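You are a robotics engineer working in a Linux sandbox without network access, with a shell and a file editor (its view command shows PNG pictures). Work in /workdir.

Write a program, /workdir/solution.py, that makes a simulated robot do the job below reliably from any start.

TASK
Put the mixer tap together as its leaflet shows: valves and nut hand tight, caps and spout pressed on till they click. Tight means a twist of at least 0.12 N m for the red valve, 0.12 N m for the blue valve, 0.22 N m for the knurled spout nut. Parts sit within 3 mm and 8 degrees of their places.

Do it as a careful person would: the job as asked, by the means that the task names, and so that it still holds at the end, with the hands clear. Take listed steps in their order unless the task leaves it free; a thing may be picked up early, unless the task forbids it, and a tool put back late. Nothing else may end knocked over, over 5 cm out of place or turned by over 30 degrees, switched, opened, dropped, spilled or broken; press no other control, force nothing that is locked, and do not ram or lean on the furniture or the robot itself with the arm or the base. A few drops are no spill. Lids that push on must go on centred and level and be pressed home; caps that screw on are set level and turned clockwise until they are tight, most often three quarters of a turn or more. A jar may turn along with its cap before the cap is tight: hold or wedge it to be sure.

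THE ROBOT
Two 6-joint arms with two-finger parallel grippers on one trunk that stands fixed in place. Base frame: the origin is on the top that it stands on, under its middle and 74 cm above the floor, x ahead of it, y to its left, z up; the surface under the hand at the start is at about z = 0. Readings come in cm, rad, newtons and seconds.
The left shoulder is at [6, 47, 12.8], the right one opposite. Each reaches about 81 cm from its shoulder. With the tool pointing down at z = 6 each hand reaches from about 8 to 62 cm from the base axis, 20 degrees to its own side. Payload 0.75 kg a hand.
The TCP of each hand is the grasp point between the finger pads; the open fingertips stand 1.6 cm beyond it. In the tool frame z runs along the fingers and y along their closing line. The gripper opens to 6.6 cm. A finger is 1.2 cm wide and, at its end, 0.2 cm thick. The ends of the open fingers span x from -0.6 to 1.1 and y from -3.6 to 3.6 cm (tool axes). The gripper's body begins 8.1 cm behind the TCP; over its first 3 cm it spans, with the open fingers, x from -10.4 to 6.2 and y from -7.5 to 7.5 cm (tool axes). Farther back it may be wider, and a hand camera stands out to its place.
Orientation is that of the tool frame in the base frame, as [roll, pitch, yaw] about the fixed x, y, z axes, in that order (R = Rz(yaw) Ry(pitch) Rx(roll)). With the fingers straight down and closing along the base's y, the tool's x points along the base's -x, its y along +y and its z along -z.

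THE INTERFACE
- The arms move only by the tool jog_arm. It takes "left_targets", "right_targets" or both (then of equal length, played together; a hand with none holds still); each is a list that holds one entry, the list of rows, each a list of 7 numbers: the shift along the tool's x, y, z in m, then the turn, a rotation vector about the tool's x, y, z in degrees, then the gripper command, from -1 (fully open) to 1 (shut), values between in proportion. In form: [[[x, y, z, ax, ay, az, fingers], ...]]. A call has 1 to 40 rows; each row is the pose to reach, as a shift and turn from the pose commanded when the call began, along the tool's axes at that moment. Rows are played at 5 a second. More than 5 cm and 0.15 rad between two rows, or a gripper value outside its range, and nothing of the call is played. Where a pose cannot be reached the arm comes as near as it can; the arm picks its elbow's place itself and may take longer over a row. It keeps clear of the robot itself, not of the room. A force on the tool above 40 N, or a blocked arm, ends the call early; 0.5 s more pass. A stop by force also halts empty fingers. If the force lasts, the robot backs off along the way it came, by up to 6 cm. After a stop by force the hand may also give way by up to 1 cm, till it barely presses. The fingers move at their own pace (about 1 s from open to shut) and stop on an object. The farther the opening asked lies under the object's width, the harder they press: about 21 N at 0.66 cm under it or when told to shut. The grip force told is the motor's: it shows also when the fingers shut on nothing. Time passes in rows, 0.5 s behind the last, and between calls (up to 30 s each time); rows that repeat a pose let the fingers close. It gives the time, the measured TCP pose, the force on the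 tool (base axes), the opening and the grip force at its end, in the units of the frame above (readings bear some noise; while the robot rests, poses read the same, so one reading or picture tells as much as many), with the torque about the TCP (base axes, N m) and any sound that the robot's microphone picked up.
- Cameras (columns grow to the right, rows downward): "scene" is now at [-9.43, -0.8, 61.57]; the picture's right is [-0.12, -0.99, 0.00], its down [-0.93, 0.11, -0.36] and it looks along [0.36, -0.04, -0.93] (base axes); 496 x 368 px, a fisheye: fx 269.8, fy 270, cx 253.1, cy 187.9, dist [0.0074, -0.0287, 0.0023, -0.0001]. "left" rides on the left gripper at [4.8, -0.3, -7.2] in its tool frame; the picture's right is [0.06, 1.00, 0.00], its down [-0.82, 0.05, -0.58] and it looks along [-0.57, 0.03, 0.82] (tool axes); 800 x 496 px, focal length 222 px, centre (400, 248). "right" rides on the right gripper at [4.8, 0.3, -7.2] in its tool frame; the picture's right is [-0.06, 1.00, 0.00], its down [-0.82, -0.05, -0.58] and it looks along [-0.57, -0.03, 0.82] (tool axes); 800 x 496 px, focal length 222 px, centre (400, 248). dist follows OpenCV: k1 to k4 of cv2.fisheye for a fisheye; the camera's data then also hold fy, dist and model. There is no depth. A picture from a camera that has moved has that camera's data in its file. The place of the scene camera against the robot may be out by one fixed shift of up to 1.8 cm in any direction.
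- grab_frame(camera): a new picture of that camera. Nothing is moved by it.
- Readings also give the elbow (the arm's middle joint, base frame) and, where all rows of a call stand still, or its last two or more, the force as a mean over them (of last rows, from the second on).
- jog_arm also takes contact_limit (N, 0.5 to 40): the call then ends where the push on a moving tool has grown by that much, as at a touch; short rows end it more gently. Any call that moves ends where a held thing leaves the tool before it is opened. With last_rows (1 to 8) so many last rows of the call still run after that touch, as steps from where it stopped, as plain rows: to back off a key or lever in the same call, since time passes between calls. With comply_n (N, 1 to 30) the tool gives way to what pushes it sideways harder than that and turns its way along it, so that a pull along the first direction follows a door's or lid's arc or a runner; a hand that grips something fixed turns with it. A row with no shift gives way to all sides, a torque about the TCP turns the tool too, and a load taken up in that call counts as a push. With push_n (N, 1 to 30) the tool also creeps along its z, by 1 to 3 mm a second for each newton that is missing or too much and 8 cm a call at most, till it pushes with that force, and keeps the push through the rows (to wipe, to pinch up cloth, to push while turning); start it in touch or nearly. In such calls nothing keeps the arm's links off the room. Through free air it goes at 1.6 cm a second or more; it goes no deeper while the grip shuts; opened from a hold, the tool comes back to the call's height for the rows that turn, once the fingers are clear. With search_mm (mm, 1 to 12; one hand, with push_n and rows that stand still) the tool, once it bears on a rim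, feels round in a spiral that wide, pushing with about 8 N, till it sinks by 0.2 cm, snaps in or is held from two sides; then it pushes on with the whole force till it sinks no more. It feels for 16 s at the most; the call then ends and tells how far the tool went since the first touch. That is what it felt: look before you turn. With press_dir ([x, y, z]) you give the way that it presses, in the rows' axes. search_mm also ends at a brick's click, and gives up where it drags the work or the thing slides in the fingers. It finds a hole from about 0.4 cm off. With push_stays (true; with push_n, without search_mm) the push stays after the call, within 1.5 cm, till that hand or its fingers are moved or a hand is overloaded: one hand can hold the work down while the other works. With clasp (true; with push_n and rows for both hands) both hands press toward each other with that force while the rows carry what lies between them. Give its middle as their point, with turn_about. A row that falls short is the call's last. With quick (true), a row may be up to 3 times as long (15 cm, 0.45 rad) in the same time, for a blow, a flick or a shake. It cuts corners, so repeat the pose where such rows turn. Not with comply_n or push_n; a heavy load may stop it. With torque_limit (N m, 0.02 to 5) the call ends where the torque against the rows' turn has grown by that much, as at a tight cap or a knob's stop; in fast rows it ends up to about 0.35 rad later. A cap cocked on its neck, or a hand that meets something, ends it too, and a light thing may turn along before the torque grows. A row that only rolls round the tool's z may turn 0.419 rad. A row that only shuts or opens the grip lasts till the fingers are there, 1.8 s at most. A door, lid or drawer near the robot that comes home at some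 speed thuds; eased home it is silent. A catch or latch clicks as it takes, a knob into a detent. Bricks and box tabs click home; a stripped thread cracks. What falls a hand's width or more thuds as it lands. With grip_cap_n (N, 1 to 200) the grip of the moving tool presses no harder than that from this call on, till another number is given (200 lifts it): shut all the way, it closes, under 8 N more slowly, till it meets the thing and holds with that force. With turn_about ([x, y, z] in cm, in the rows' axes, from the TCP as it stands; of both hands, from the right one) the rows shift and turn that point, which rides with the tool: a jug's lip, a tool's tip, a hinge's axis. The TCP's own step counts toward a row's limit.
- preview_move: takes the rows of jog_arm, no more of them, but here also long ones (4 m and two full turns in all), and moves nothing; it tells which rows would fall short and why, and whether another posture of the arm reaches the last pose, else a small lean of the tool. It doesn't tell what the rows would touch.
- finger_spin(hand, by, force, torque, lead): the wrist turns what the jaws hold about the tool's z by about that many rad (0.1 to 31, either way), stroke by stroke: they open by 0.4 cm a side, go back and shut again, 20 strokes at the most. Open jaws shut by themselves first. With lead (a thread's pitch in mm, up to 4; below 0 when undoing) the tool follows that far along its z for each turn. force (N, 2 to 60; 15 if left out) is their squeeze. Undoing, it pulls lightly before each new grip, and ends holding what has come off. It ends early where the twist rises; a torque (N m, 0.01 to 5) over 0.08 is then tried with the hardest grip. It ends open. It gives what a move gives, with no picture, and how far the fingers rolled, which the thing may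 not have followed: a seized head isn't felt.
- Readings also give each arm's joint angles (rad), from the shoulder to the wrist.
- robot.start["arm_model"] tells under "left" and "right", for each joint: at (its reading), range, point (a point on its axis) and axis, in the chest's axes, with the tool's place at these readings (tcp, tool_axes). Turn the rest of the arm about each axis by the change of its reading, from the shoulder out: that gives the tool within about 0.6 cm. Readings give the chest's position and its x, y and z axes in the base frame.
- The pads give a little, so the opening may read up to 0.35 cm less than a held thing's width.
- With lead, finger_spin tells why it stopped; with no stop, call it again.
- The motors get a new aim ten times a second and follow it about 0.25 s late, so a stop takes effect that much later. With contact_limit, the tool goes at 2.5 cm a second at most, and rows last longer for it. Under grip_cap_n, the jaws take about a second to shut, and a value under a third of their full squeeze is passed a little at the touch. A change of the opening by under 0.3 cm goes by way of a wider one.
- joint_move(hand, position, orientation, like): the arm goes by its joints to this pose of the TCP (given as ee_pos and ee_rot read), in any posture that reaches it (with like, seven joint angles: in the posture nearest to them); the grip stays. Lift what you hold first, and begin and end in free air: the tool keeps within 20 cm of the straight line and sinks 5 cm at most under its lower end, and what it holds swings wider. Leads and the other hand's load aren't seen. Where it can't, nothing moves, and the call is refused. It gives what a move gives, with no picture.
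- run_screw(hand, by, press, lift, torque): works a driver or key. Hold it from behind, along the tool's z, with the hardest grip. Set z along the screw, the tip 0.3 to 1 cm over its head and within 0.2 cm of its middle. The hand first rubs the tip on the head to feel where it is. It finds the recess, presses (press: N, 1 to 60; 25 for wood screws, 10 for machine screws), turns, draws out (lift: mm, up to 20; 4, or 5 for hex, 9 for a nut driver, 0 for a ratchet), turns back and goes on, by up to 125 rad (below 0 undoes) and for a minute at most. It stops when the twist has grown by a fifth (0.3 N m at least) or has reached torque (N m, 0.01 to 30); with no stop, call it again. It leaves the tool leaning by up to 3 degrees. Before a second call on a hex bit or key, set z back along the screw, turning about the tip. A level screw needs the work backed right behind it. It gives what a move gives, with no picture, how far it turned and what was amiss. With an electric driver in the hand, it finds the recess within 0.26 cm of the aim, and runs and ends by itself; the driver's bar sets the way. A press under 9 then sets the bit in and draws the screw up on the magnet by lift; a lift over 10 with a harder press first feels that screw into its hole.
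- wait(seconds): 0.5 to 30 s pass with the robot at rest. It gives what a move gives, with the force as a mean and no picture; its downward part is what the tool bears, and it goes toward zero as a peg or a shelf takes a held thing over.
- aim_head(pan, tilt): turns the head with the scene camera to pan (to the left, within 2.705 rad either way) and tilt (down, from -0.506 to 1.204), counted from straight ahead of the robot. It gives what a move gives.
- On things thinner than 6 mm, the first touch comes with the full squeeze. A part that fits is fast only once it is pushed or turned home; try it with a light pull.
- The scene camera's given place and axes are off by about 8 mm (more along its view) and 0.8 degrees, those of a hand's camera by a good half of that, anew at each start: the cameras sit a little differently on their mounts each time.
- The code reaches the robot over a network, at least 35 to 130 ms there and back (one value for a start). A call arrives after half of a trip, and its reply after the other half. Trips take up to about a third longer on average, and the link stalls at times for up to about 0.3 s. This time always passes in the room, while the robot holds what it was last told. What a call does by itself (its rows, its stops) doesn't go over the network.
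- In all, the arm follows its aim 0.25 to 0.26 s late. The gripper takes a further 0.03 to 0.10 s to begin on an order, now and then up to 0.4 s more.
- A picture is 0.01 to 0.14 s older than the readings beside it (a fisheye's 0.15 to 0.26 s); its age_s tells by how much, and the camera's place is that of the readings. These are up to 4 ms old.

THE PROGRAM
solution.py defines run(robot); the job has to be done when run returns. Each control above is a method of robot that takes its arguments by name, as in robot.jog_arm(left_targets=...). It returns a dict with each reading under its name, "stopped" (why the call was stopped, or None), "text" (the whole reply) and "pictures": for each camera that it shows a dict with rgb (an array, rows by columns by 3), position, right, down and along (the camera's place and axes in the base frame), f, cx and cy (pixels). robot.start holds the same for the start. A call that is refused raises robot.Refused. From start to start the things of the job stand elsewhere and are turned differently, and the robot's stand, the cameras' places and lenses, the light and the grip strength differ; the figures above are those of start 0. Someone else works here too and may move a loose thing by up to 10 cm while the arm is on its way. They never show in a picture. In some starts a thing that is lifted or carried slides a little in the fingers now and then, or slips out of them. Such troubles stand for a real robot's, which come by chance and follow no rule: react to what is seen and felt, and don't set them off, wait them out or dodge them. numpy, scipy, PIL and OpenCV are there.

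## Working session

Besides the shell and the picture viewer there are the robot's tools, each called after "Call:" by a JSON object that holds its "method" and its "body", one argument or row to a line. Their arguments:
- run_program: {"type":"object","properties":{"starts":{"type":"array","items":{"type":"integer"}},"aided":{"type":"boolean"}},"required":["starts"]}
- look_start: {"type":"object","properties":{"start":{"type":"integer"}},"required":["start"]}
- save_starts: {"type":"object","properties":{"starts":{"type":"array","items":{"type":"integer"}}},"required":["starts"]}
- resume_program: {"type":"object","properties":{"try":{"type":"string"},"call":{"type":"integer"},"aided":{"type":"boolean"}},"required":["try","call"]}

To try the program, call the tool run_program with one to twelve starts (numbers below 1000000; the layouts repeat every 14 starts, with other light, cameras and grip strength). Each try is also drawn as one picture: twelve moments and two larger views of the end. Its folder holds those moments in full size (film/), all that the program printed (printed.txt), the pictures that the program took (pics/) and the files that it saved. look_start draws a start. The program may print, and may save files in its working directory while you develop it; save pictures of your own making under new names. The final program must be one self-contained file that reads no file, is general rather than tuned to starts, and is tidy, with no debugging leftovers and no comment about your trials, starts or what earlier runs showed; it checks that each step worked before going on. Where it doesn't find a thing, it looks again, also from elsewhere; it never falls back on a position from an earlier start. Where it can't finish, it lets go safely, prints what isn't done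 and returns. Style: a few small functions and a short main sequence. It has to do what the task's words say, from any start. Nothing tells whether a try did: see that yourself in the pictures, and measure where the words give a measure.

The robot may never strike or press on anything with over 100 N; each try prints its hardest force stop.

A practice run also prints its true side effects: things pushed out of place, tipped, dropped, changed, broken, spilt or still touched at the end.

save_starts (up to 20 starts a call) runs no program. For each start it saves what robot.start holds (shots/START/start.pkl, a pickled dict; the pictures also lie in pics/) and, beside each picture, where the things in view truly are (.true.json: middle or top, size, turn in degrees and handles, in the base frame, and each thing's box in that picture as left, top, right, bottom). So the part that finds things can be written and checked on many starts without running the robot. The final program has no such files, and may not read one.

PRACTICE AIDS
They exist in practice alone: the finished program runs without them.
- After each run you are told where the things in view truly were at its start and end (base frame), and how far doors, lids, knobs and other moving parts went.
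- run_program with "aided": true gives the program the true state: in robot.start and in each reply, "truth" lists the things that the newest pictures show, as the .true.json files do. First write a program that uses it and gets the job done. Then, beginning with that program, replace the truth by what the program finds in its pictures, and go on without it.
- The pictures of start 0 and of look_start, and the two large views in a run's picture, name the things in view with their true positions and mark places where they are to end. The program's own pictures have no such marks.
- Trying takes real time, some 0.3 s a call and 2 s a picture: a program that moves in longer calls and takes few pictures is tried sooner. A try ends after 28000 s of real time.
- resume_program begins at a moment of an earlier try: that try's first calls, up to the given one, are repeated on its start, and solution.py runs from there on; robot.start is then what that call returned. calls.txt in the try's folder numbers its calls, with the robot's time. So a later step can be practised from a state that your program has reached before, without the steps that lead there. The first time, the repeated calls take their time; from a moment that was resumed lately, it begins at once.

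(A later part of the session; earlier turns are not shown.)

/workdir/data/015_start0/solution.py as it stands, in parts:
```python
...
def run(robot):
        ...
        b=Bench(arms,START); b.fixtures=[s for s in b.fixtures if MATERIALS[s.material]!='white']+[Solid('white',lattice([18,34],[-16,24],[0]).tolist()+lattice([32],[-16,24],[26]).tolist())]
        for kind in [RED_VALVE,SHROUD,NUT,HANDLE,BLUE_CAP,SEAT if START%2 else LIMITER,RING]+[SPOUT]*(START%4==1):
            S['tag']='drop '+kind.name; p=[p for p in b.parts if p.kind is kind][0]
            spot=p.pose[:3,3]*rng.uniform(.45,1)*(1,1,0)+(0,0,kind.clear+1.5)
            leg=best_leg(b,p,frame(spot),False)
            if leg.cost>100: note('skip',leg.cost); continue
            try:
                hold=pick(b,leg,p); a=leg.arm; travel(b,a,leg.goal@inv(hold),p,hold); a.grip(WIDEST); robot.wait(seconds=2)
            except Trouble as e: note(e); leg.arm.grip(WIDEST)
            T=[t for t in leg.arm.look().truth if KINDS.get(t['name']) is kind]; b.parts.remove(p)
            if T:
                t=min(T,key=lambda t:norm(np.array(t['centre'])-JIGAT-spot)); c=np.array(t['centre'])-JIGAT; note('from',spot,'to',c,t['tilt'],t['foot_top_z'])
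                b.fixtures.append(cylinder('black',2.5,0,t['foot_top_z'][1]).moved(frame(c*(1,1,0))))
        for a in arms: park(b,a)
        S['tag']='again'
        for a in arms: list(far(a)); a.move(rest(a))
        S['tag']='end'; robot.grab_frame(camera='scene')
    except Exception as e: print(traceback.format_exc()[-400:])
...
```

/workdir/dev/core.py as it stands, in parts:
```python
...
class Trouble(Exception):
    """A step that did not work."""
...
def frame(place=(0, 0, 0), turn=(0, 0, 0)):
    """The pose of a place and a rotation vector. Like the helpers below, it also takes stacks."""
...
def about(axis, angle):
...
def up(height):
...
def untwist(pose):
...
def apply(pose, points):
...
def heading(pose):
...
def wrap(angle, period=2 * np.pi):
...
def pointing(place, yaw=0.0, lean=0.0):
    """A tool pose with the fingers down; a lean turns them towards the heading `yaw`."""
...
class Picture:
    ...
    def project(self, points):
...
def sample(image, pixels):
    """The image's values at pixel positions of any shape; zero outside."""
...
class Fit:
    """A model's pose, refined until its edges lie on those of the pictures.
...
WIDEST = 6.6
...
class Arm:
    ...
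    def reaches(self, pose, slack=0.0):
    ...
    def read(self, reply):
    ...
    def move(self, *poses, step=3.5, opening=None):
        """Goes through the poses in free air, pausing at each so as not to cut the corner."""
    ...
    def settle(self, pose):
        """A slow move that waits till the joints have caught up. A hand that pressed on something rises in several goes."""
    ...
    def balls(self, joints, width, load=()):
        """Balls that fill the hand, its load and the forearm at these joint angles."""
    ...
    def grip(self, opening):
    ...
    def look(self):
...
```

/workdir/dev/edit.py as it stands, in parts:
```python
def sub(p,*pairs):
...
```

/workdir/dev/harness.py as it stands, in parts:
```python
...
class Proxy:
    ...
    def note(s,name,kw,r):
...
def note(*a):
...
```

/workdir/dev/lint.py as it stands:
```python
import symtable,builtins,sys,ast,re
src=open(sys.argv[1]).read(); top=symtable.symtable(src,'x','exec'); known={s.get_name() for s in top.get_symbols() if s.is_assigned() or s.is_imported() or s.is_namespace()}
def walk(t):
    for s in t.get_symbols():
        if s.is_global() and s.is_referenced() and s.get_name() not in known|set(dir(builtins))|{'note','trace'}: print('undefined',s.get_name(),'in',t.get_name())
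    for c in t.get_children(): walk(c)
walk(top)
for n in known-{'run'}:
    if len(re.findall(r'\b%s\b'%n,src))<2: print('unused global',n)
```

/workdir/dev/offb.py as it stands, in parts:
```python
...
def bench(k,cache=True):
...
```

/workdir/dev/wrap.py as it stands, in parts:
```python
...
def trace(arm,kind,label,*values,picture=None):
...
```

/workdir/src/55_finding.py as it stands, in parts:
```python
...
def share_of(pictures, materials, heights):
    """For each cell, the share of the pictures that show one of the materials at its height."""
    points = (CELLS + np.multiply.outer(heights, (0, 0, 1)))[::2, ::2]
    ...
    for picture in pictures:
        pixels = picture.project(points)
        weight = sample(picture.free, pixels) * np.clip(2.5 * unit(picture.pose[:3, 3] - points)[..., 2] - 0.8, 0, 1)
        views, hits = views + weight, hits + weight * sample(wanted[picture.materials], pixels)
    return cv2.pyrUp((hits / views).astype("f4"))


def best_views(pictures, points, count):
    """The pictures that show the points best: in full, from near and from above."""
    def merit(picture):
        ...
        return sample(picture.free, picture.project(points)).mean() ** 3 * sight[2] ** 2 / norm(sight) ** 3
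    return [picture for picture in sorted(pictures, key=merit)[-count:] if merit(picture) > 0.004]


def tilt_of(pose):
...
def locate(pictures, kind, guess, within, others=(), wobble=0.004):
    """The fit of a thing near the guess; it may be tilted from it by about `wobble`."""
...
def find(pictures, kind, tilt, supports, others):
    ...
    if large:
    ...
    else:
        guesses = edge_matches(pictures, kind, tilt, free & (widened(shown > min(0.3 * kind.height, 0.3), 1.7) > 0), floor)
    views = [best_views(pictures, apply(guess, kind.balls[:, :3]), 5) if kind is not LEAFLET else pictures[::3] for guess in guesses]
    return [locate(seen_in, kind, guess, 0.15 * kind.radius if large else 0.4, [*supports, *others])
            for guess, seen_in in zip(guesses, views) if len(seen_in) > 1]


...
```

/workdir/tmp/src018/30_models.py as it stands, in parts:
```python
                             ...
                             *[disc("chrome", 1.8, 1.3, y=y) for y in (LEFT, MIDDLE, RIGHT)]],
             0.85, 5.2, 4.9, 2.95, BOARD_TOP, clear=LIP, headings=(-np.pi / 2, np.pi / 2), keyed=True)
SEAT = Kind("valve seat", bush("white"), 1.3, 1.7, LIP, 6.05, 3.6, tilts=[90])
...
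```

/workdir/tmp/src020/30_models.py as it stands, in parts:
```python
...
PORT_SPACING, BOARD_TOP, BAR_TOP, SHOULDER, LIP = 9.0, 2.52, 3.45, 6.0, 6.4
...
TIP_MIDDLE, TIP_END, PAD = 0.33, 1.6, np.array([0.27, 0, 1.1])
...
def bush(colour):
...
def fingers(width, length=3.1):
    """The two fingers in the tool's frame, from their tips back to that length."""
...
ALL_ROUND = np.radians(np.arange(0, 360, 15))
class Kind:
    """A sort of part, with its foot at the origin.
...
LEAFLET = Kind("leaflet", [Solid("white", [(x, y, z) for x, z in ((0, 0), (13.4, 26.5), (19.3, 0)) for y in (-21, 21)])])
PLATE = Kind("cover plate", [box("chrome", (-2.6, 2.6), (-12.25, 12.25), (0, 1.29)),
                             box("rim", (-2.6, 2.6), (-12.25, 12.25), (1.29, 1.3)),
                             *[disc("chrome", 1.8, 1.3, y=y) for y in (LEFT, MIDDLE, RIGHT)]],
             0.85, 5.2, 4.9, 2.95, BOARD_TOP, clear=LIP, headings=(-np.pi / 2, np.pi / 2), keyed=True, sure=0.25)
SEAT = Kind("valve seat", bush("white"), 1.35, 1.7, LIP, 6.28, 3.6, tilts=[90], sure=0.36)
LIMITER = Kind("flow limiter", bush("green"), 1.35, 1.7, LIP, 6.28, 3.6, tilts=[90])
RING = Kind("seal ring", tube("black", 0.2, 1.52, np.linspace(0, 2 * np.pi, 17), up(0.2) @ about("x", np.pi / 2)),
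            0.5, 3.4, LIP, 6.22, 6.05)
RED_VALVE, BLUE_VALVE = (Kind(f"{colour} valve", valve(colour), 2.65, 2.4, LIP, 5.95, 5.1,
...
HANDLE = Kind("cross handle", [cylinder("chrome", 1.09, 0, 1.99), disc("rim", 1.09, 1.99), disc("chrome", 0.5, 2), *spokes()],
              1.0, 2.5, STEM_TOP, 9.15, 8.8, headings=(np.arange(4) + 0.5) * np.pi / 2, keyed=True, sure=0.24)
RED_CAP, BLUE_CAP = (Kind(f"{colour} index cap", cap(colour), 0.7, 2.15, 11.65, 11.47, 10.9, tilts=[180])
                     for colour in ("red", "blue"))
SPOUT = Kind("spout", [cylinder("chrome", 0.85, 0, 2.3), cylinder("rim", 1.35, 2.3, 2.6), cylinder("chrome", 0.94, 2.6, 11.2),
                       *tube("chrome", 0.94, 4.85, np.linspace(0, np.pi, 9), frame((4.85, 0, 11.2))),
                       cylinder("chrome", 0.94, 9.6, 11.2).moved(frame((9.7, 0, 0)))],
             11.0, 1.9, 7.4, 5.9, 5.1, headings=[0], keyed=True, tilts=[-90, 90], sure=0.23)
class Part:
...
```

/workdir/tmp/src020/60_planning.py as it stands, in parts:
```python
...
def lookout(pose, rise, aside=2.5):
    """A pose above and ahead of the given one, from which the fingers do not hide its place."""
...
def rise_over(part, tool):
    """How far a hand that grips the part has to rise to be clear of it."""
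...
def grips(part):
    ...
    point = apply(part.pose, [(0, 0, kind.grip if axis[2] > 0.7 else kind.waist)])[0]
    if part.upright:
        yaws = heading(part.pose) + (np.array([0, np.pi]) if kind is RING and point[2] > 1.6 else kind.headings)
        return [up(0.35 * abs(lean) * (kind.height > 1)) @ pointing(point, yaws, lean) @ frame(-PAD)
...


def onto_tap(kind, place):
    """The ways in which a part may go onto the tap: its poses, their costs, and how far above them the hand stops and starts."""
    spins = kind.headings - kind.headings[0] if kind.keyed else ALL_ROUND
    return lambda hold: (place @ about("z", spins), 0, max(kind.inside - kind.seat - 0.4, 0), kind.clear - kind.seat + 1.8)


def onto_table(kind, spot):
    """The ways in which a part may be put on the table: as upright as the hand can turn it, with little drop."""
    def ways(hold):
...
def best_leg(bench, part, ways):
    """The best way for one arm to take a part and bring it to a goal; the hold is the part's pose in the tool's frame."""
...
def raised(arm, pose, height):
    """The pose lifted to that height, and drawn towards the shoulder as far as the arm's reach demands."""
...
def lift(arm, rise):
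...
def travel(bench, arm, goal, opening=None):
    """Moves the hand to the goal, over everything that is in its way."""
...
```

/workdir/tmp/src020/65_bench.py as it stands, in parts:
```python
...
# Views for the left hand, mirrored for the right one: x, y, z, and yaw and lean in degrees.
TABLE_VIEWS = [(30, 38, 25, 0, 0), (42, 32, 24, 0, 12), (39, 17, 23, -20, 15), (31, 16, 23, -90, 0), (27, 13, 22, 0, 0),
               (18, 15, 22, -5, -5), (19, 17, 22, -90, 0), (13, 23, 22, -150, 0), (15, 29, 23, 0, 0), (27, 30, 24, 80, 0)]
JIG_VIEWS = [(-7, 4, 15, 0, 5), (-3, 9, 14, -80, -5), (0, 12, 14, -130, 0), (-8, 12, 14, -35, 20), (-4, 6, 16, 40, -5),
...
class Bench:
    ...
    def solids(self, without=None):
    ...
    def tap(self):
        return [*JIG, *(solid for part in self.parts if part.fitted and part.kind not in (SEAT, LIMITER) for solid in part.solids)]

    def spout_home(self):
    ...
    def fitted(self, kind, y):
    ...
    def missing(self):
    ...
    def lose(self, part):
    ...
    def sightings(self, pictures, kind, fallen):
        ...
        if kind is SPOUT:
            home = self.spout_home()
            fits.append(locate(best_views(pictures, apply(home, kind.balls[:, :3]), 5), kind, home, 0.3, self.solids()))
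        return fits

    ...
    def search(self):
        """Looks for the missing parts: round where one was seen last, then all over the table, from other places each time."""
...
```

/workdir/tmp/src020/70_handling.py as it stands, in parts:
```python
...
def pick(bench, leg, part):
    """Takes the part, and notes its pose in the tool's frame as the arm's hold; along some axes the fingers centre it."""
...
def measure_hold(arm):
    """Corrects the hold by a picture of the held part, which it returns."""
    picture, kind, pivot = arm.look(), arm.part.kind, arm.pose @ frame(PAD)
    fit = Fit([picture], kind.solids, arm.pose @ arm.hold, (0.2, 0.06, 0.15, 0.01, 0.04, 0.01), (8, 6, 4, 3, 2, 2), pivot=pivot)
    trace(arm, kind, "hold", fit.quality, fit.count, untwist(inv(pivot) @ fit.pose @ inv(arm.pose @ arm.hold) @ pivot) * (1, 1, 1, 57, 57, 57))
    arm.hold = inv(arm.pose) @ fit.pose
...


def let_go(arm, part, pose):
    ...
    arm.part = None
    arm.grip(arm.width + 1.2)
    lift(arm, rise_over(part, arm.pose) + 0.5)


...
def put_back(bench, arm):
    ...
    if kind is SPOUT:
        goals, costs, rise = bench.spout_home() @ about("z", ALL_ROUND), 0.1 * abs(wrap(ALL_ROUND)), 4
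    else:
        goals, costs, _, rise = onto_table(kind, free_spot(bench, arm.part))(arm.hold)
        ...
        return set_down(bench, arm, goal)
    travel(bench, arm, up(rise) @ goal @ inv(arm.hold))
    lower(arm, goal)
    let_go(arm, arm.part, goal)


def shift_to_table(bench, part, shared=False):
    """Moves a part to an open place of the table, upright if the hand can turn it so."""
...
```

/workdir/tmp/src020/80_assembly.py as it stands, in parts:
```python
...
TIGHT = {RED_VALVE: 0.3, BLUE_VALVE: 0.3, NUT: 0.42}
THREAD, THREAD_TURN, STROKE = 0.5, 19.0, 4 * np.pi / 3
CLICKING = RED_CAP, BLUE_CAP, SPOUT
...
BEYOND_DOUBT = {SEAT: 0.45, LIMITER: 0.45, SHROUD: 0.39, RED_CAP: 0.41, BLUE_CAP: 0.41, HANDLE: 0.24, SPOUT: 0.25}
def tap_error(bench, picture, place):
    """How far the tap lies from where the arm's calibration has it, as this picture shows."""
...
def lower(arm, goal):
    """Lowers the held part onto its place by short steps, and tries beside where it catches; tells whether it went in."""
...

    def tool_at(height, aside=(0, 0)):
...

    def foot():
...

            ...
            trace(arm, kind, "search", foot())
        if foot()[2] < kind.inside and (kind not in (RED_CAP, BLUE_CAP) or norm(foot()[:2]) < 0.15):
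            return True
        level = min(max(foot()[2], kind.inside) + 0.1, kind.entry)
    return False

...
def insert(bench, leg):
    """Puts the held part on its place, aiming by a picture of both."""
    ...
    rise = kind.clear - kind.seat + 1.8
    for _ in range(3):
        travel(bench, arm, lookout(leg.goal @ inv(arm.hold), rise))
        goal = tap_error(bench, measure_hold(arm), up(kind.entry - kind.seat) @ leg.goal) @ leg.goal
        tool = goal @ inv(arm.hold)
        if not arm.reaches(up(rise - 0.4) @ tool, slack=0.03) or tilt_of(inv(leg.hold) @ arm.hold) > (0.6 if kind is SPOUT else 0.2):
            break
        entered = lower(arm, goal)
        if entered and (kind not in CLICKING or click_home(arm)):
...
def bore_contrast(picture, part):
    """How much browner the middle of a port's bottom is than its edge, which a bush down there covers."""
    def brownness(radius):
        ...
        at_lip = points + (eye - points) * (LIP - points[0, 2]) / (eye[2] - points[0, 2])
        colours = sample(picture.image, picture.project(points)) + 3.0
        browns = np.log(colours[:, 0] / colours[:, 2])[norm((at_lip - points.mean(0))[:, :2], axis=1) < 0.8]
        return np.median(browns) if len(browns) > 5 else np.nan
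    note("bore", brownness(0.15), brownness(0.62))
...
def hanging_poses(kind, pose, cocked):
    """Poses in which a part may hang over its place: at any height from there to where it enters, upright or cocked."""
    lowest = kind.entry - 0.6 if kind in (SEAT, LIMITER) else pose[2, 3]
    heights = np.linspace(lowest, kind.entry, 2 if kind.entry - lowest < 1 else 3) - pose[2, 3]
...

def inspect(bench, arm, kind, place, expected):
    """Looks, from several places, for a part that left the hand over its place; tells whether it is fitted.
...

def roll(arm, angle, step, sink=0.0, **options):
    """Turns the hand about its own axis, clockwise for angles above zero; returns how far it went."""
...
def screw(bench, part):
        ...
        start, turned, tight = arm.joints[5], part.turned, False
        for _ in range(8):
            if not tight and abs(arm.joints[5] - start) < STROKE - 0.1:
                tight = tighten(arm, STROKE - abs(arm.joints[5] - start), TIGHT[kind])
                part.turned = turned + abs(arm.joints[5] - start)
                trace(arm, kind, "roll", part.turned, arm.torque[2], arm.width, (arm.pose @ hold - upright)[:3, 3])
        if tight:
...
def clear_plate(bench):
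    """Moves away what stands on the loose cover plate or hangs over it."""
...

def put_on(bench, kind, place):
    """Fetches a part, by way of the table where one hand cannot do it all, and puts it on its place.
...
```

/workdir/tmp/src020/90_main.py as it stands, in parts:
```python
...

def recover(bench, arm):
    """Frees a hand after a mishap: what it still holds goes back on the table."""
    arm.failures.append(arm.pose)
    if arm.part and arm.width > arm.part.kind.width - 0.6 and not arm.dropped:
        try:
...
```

```bash
cd /workdir/dev && python - <<'E'
from edit import sub
sub('src/30_models.py',
('keyed=True, sure=0.25)','keyed=True)'),
('''LIMITER = Kind("flow limiter", bush("green"), 1.35, 1.7, LIP, 6.28, 3.6, tilts=[90])
''','''LIMITER = Kind("flow limiter", bush("green"), 1.35, 1.7, LIP, 6.28, 3.6, tilts=[90])
BUSHES = SEAT, LIMITER
'''))
sub('src/55_finding.py',
('''    views = [best_views(pictures, apply(guess, kind.balls[:, :3]), 5) if kind is not LEAFLET else pictures[::3] for guess in guesses]
''','''    views = [best_views(pictures, apply(guess, kind.balls[:, :3]), 5, 0 if large else 0.003) for guess in guesses]
'''),
('def best_views(pictures, points, count):','def best_views(pictures, points, count, least=0.003):'),
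('if merit(picture) > 0.004]','if merit(picture) >= least]'))
sub('src/60_planning.py',
('''    """The ways in which a part may go onto the tap: its poses, their costs, and how far above them the hand stops and starts."""
    spins = kind.headings - kind.headings[0] if kind.keyed else ALL_ROUND
    return lambda hold: (place @ about("z", spins), 0, max(kind.inside - kind.seat - 0.4, 0), kind.clear - kind.seat + 1.8)
''','''    """The ways in which a part may go onto the tap: its poses, their costs, and how far above them the hand stops and starts."""
    def ways(hold):
        spins = kind.headings - kind.headings[0] if kind.keyed else ALL_ROUND
        swivels_in_fingers = kind is HANDLE and hold[2, 2] > -0.97
        return place @ about("z", spins), 80 * swivels_in_fingers, max(kind.inside - kind.seat - 0.4, 0), kind.clear - kind.seat + 1.8
    return ways
'''),
('''    if part.upright:
        yaws =''','''    if part.upright or (kind is HANDLE and axis[2] > 0.7):
        yaws ='''))
sub('src/65_bench.py',
('''TABLE_VIEWS = [(30, 38, 25, 0, 0), (42, 32, 24, 0, 12), (39, 17, 23, -20, 15), (31, 16, 23, -90, 0), (27, 13, 22, 0, 0),
               (18, 15, 22, -5, -5), (19, 17, 22, -90, 0), (13, 23, 22, -150, 0), (15, 29, 23, 0, 0), (27, 30, 24, 80, 0)]''',
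'''TABLE_VIEWS = [(30, 38, 25, 0, 0), (39, 44, 25, 35, 0), (42, 32, 24, 0, 12), (39, 17, 23, -20, 15), (31, 16, 23, -90, 0),
               (27, 13, 22, 0, 0), (18, 15, 22, -5, -5), (19, 17, 22, -90, 0), (13, 23, 22, -150, 0), (9, 21, 23, 155, 0),
               (15, 29, 23, 0, 0), (27, 30, 24, 80, 0)]'''),
('part.kind not in (SEAT, LIMITER)','part.kind not in BUSHES'),
('''            home = self.spout_home()
            fits.append(locate(best_views(pictures, apply(home, kind.balls[:, :3]), 5), kind, home, 0.3, self.solids()))''',
'''            home = self.spout_home()
            fits.append(locate(best_views(pictures, apply(home, kind.balls[:, :3]), 5, 0), kind, home, 0.3, self.solids()))'''))
sub('src/70_handling.py',
('''    """Corrects the hold by a picture of the held part, which it returns."""
    picture, kind, pivot = arm.look(), arm.part.kind, arm.pose @ frame(PAD)
    fit = Fit([picture], kind.solids, arm.pose @ arm.hold, (0.2, 0.06, 0.15, 0.01, 0.04, 0.01), (8, 6, 4, 3, 2, 2), pivot=pivot)
''','''    """Corrects the hold by a picture of the held part, which it returns. The spout's weight may swivel it between the fingers."""
    picture, kind, pivot = arm.look(), arm.part.kind, arm.pose @ frame(PAD)
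    guesses = pivot @ about("y", np.linspace(-0.39, 0.39, 27) if kind is SPOUT else np.zeros(1)) @ frame(-PAD) @ arm.hold
    fit = max((Fit([picture], kind.solids, guess, (0.2, 0.06, 0.15, 0.01, 0.04, 0.01), (8, 6, 4, 3, 2, 2), pivot=pivot)
               for guess in guesses), key=lambda fit: fit.quality)
'''),
('''    arm.grip(arm.width + 1.2)
    lift(arm, rise_over(part, arm.pose) + 0.5)''','''    arm.grip(WIDEST)
    lift(arm, rise_over(part, arm.pose) + 0.5)'''),
('''    travel(bench, arm, up(rise) @ goal @ inv(arm.hold))
    lower(arm, goal)
    let_go(arm, arm.part, goal)
''','''    for _ in range(3):
        travel(bench, arm, up(rise) @ goal @ inv(arm.hold))
        measure_hold(arm)
        if lower(arm, goal):
            break
    let_go(arm, arm.part, goal)
'''),
('''        goals, costs, rise = bench.spout_home() @ about("z", ALL_ROUND), 0.1 * abs(wrap(ALL_ROUND)), 4
''','''        home = arm.part.pose if arm.part.pose[2, 2] > 0.999 else bench.spout_home()
        goals, costs, rise = home @ about("z", ALL_ROUND), 0.1 * abs(wrap(ALL_ROUND)), 4
'''))
s=open('/workdir/src/80_assembly.py').read()
a=s.index('def inspect('); b=s.index('def roll(')
s=s[:a]+'''def inspection_views(leg, height):
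    """Tool poses over the leg's goal, as upright as the reach allows, from which the camera sees it aslant and from overhead."""
    hand = leg.goal @ inv(leg.hold) @ about("y", np.pi)
    for lean in np.linspace(0, np.arcsin(hand[2, 0]), 4):
        above = pointing((*leg.goal[:2, 3], height), heading(hand), lean)
        overhead = -(pointing((0, 0, 0), 0, lean) @ leg.arm.mount)[0, 3] - 12 * max(lean - 0.15, 0)
        views = [lookout(above, rise, aside) for rise, aside in ((0, -2.5), (0, overhead - 1.5), (1.5, overhead - 0.5), (1.5, -1))]
        if leg.arm.reaches(np.array(views)).all():
            break
    return [raised(leg.arm, view, 0) for view in views]


def inspect(bench, leg, kind, expected):
    """Looks, from several places, for a part that left the hand over the leg's goal; tells whether it is fitted.

    It takes less to believe in a part that is expected there. One that hangs over its place counts as loose.
    """
    arm, part, pictures = leg.arm, Part(kind, up(THREAD * (kind in TIGHT)) @ leg.goal), []
    views = inspection_views(leg, max(part.pose[2, 3] + kind.height, LIP + 0.8) + 3.3)
    for pair, cocked in (views[:2], False), (views[2:], True):
        for view in pair:
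            arm.move(view) if pictures else travel(bench, arm, view, opening=WIDEST)
            pictures.append(arm.look())
            pictures[-1].pose = inv(tap_error(bench, pictures[-1], part.pose)) @ pictures[-1].pose
        fit = max((locate(pictures, kind, pose, 0.3, bench.tap(), 0.08 if cocked else 0.05)
                   for pose in hanging_poses(kind, part.pose, cocked)), key=lambda fit: fit.quality)
        miss, certain = untwist(inv(part.pose) @ fit.pose), fit.quality > BEYOND_DOUBT.get(kind, 0.31)
        seen = certain or (expected and fit.quality > 0.2)
        trace(arm, kind, "seen", fit.quality, miss * (1, 1, 1, 57, 57, 57))
        if kind in BUSHES:
            part.fitted = any(bore_contrast(picture, part) > (0.2 if expected else 0.28) for picture in pictures[1:3])
        elif kind in CLICKING:
            part.fitted = seen and "snap" in arm.sounds
        else:
            askew = abs(wrap(miss[5], 2 * np.pi / len(kind.headings))) * kind.keyed
            part.fitted = seen and norm(miss[:2]) < 0.3 and abs(miss[2]) < 0.45 and norm(miss[3:5]) < 0.1 and askew < 0.1
        if part.fitted:
            break
    if part.fitted or certain:
        bench.parts.append(part if part.fitted else Part(kind, fit.pose))
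    return part.fitted


def look_again(bench, leg, kind):
    """Looks for a part that got lost over its place: there, elsewhere, and if it is nowhere else, there again."""
    inspect(bench, leg, kind, expected=False)
    bench.search()
    if kind in bench.missing():
        inspect(bench, leg, kind, expected=True)


'''+s[b:]
a=s.index('def put_on(')
s=s[:a]+'''def fetch(bench, kind, place):
    """Picks up a part for that place, by way of the table where one hand cannot do it all; one that hangs over it comes first."""
    bench.search()
    if kind is PLATE:
        clear_plate(bench)
    loose = [part for part in bench.parts if part.kind is kind and not part.fitted]
    hanging = [part for part in loose if norm((part.pose - place)[:2, 3]) < 3]
    choices = [(best_leg(bench, part, onto_tap(kind, place)), part) for part in hanging or loose]
    if not choices:
        raise Trouble(f"the {kind.name} is not to be found")
    leg, part = min(choices, key=lambda choice: (not choice[1].upright, choice[0].cost))
    note("LEG", leg.cost, leg.arm and leg.arm.name, part.pose[:3, 3], leg.arm and np.degrees(tilt_of(about("x", np.pi) @ leg.hold)))
    if kind is not SPOUT and (leg.cost > 60 or not part.upright):
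        shift_to_table(bench, part, shared=part.upright)
        leg = best_leg(bench, part, onto_tap(kind, place))
    if leg.cost > 150:
        raise Trouble(f"no hand can bring the {kind.name} to the tap")
    pick(bench, leg, part)
    return leg


def put_on(bench, leg):
    part = leg.arm.part
    insert(bench, leg)
    bench.lose(part)
    if not inspect(bench, leg, part.kind, expected=True):
        raise Trouble(f"the {part.kind.name} does not sit on its place")

'''
open('/workdir/src/80_assembly.py','w').write(s)
sub('src/80_assembly.py',
('kind.entry - 0.6 if kind in (SEAT, LIMITER)','kind.entry - 0.6 if kind in BUSHES'),
('''        if foot()[2] < kind.inside and (kind not in (RED_CAP, BLUE_CAP) or norm(foot()[:2]) < 0.15):
            return True
''','''        if kind in BUSHES and 5.95 < foot()[2] < kind.inside:
            arm.settle(tool_at(5.7, foot()[:2] / 2))
            trace(arm, kind, "deep", foot())
        if foot()[2] < kind.inside and (kind not in (RED_CAP, BLUE_CAP) or norm(foot()[:2]) < 0.15):
            return True
'''),
('''        colours = sample(picture.image, picture.project(points)) + 3.0
        browns = np.log(colours[:, 0] / colours[:, 2])[norm((at_lip - points.mean(0))[:, :2], axis=1) < 0.8]
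''','''        pixels = picture.project(points)
        colours = sample(picture.image, pixels) + 3.0
        in_view = (norm((at_lip - points.mean(0))[:, :2], axis=1) < 0.8) & (sample(picture.free, pixels) > 0)
        browns = np.log(colours[:, 0] / colours[:, 2])[in_view]
'''))
sub('src/90_main.py',
('''    for _ in range(8):
        try:
            if not bench.fitted(kind, y):
                put_on(bench, kind, frame((0, y, kind.seat)) @ about("z", np.pi * (kind is SPOUT)))
''','''    place, leg, lost_there = frame((0, y, kind.seat)) @ about("z", np.pi * (kind is SPOUT)), None, None
    for _ in range(12):
        try:
            if lost_there and kind in bench.missing():
                look_again(bench, lost_there, kind)
            if not bench.fitted(kind, y):
                leg = fetch(bench, kind, place)
                put_on(bench, leg)
'''),
('''                recover(bench, arm)
    raise Trouble(f"the {kind.name} could not be fitted")''','''                recover(bench, arm)
            if norm((bench.last_seen - place[:3, 3])[:2]) < 4:
                lost_there = leg
    raise Trouble(f"the {kind.name} could not be fitted")'''))
E
cd ..; ./build.sh; cat dev/offp.py | head -40
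```

```text
1596 dev/core.py
"""offline: the planner over all steps"""
from offb import *
for k in map(int,sys.argv[1:]):
    b,P=bench(k); out=[]; t0=time.time()
    for kind,y in STEPS:
        place=frame((0,y,kind.seat))@about('z',np.pi*(kind is SPOUT))
        def show(l): return '%s%.0f/%.0f'%(l.arm.name[0],l.cost,np.degrees(tilt_of(about('x',np.pi)@l.hold))) if l.arm else 'none'
        def shift(part,shared=False):
            leg=best_leg(b,part,onto_table(part.kind,free_spot(b,part,shared)))
            s='>%s%s'%(show(leg),leg.goal[:2,3].round() if leg.arm else part.pose[:2,3].round())
            if leg.arm: part.put(leg.goal)
            return s
        s=''
        if kind is PLATE:
            for part in [p for p in b.parts if p.kind is not RING and 1<p.pose[2,3]<1.7]: s+=shift(part)+' '
        leg,part=min([(best_leg(b,p,onto_tap(kind,place)),p) for p in b.parts if p.kind is kind and not p.fitted],key=lambda c:c[0].cost)
        s+=show(leg)
        if leg.cost>60 and kind is not SPOUT: s+=str(part.pose[:2,3].round())+shift(part,True); leg=best_leg(b,part,onto_tap(kind,place)); s+=' '+show(leg)
        part.put(leg.goal if leg.arm else place); part.fitted=True; out.append(kind.name[-3:]+':'+s)
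    print(k,*out,'%.0fs'%(time.time()-t0),flush=True)
```

```bash
cd /workdir; ls; wc -l src/*.py; cat build.sh dev/final.sh
```

```text
build.sh
data
dev
pics
runs
shots
solution.py
src
start0
tmp
   71 src/10_geometry.py
  254 src/20_vision.py
  141 src/30_models.py
  194 src/40_arm.py
   83 src/50_calibration.py
  147 src/55_finding.py
  152 src/60_planning.py
  143 src/65_bench.py
  112 src/70_handling.py
  237 src/80_assembly.py
   62 src/90_main.py
 1596 total
#!/bin/bash
cd /workdir && cat src/*.py > dev/core.py && python -c "import sys; sys.path.insert(0,'dev'); import core" && wc -l dev/core.py
python dev/lint.py dev/core.py
#!/bin/bash
# builds the self-contained program
cd /workdir && cat src/*.py | grep -vE '^\s+(note|trace)\(' > dev/final_solution.py && python -c "import ast;ast.parse(open('dev/final_solution.py').read())" && python dev/lint.py dev/final_solution.py && wc -l dev/final_solution.py && ! grep -nE '\b(note|trace)\(' dev/final_solution.py
```

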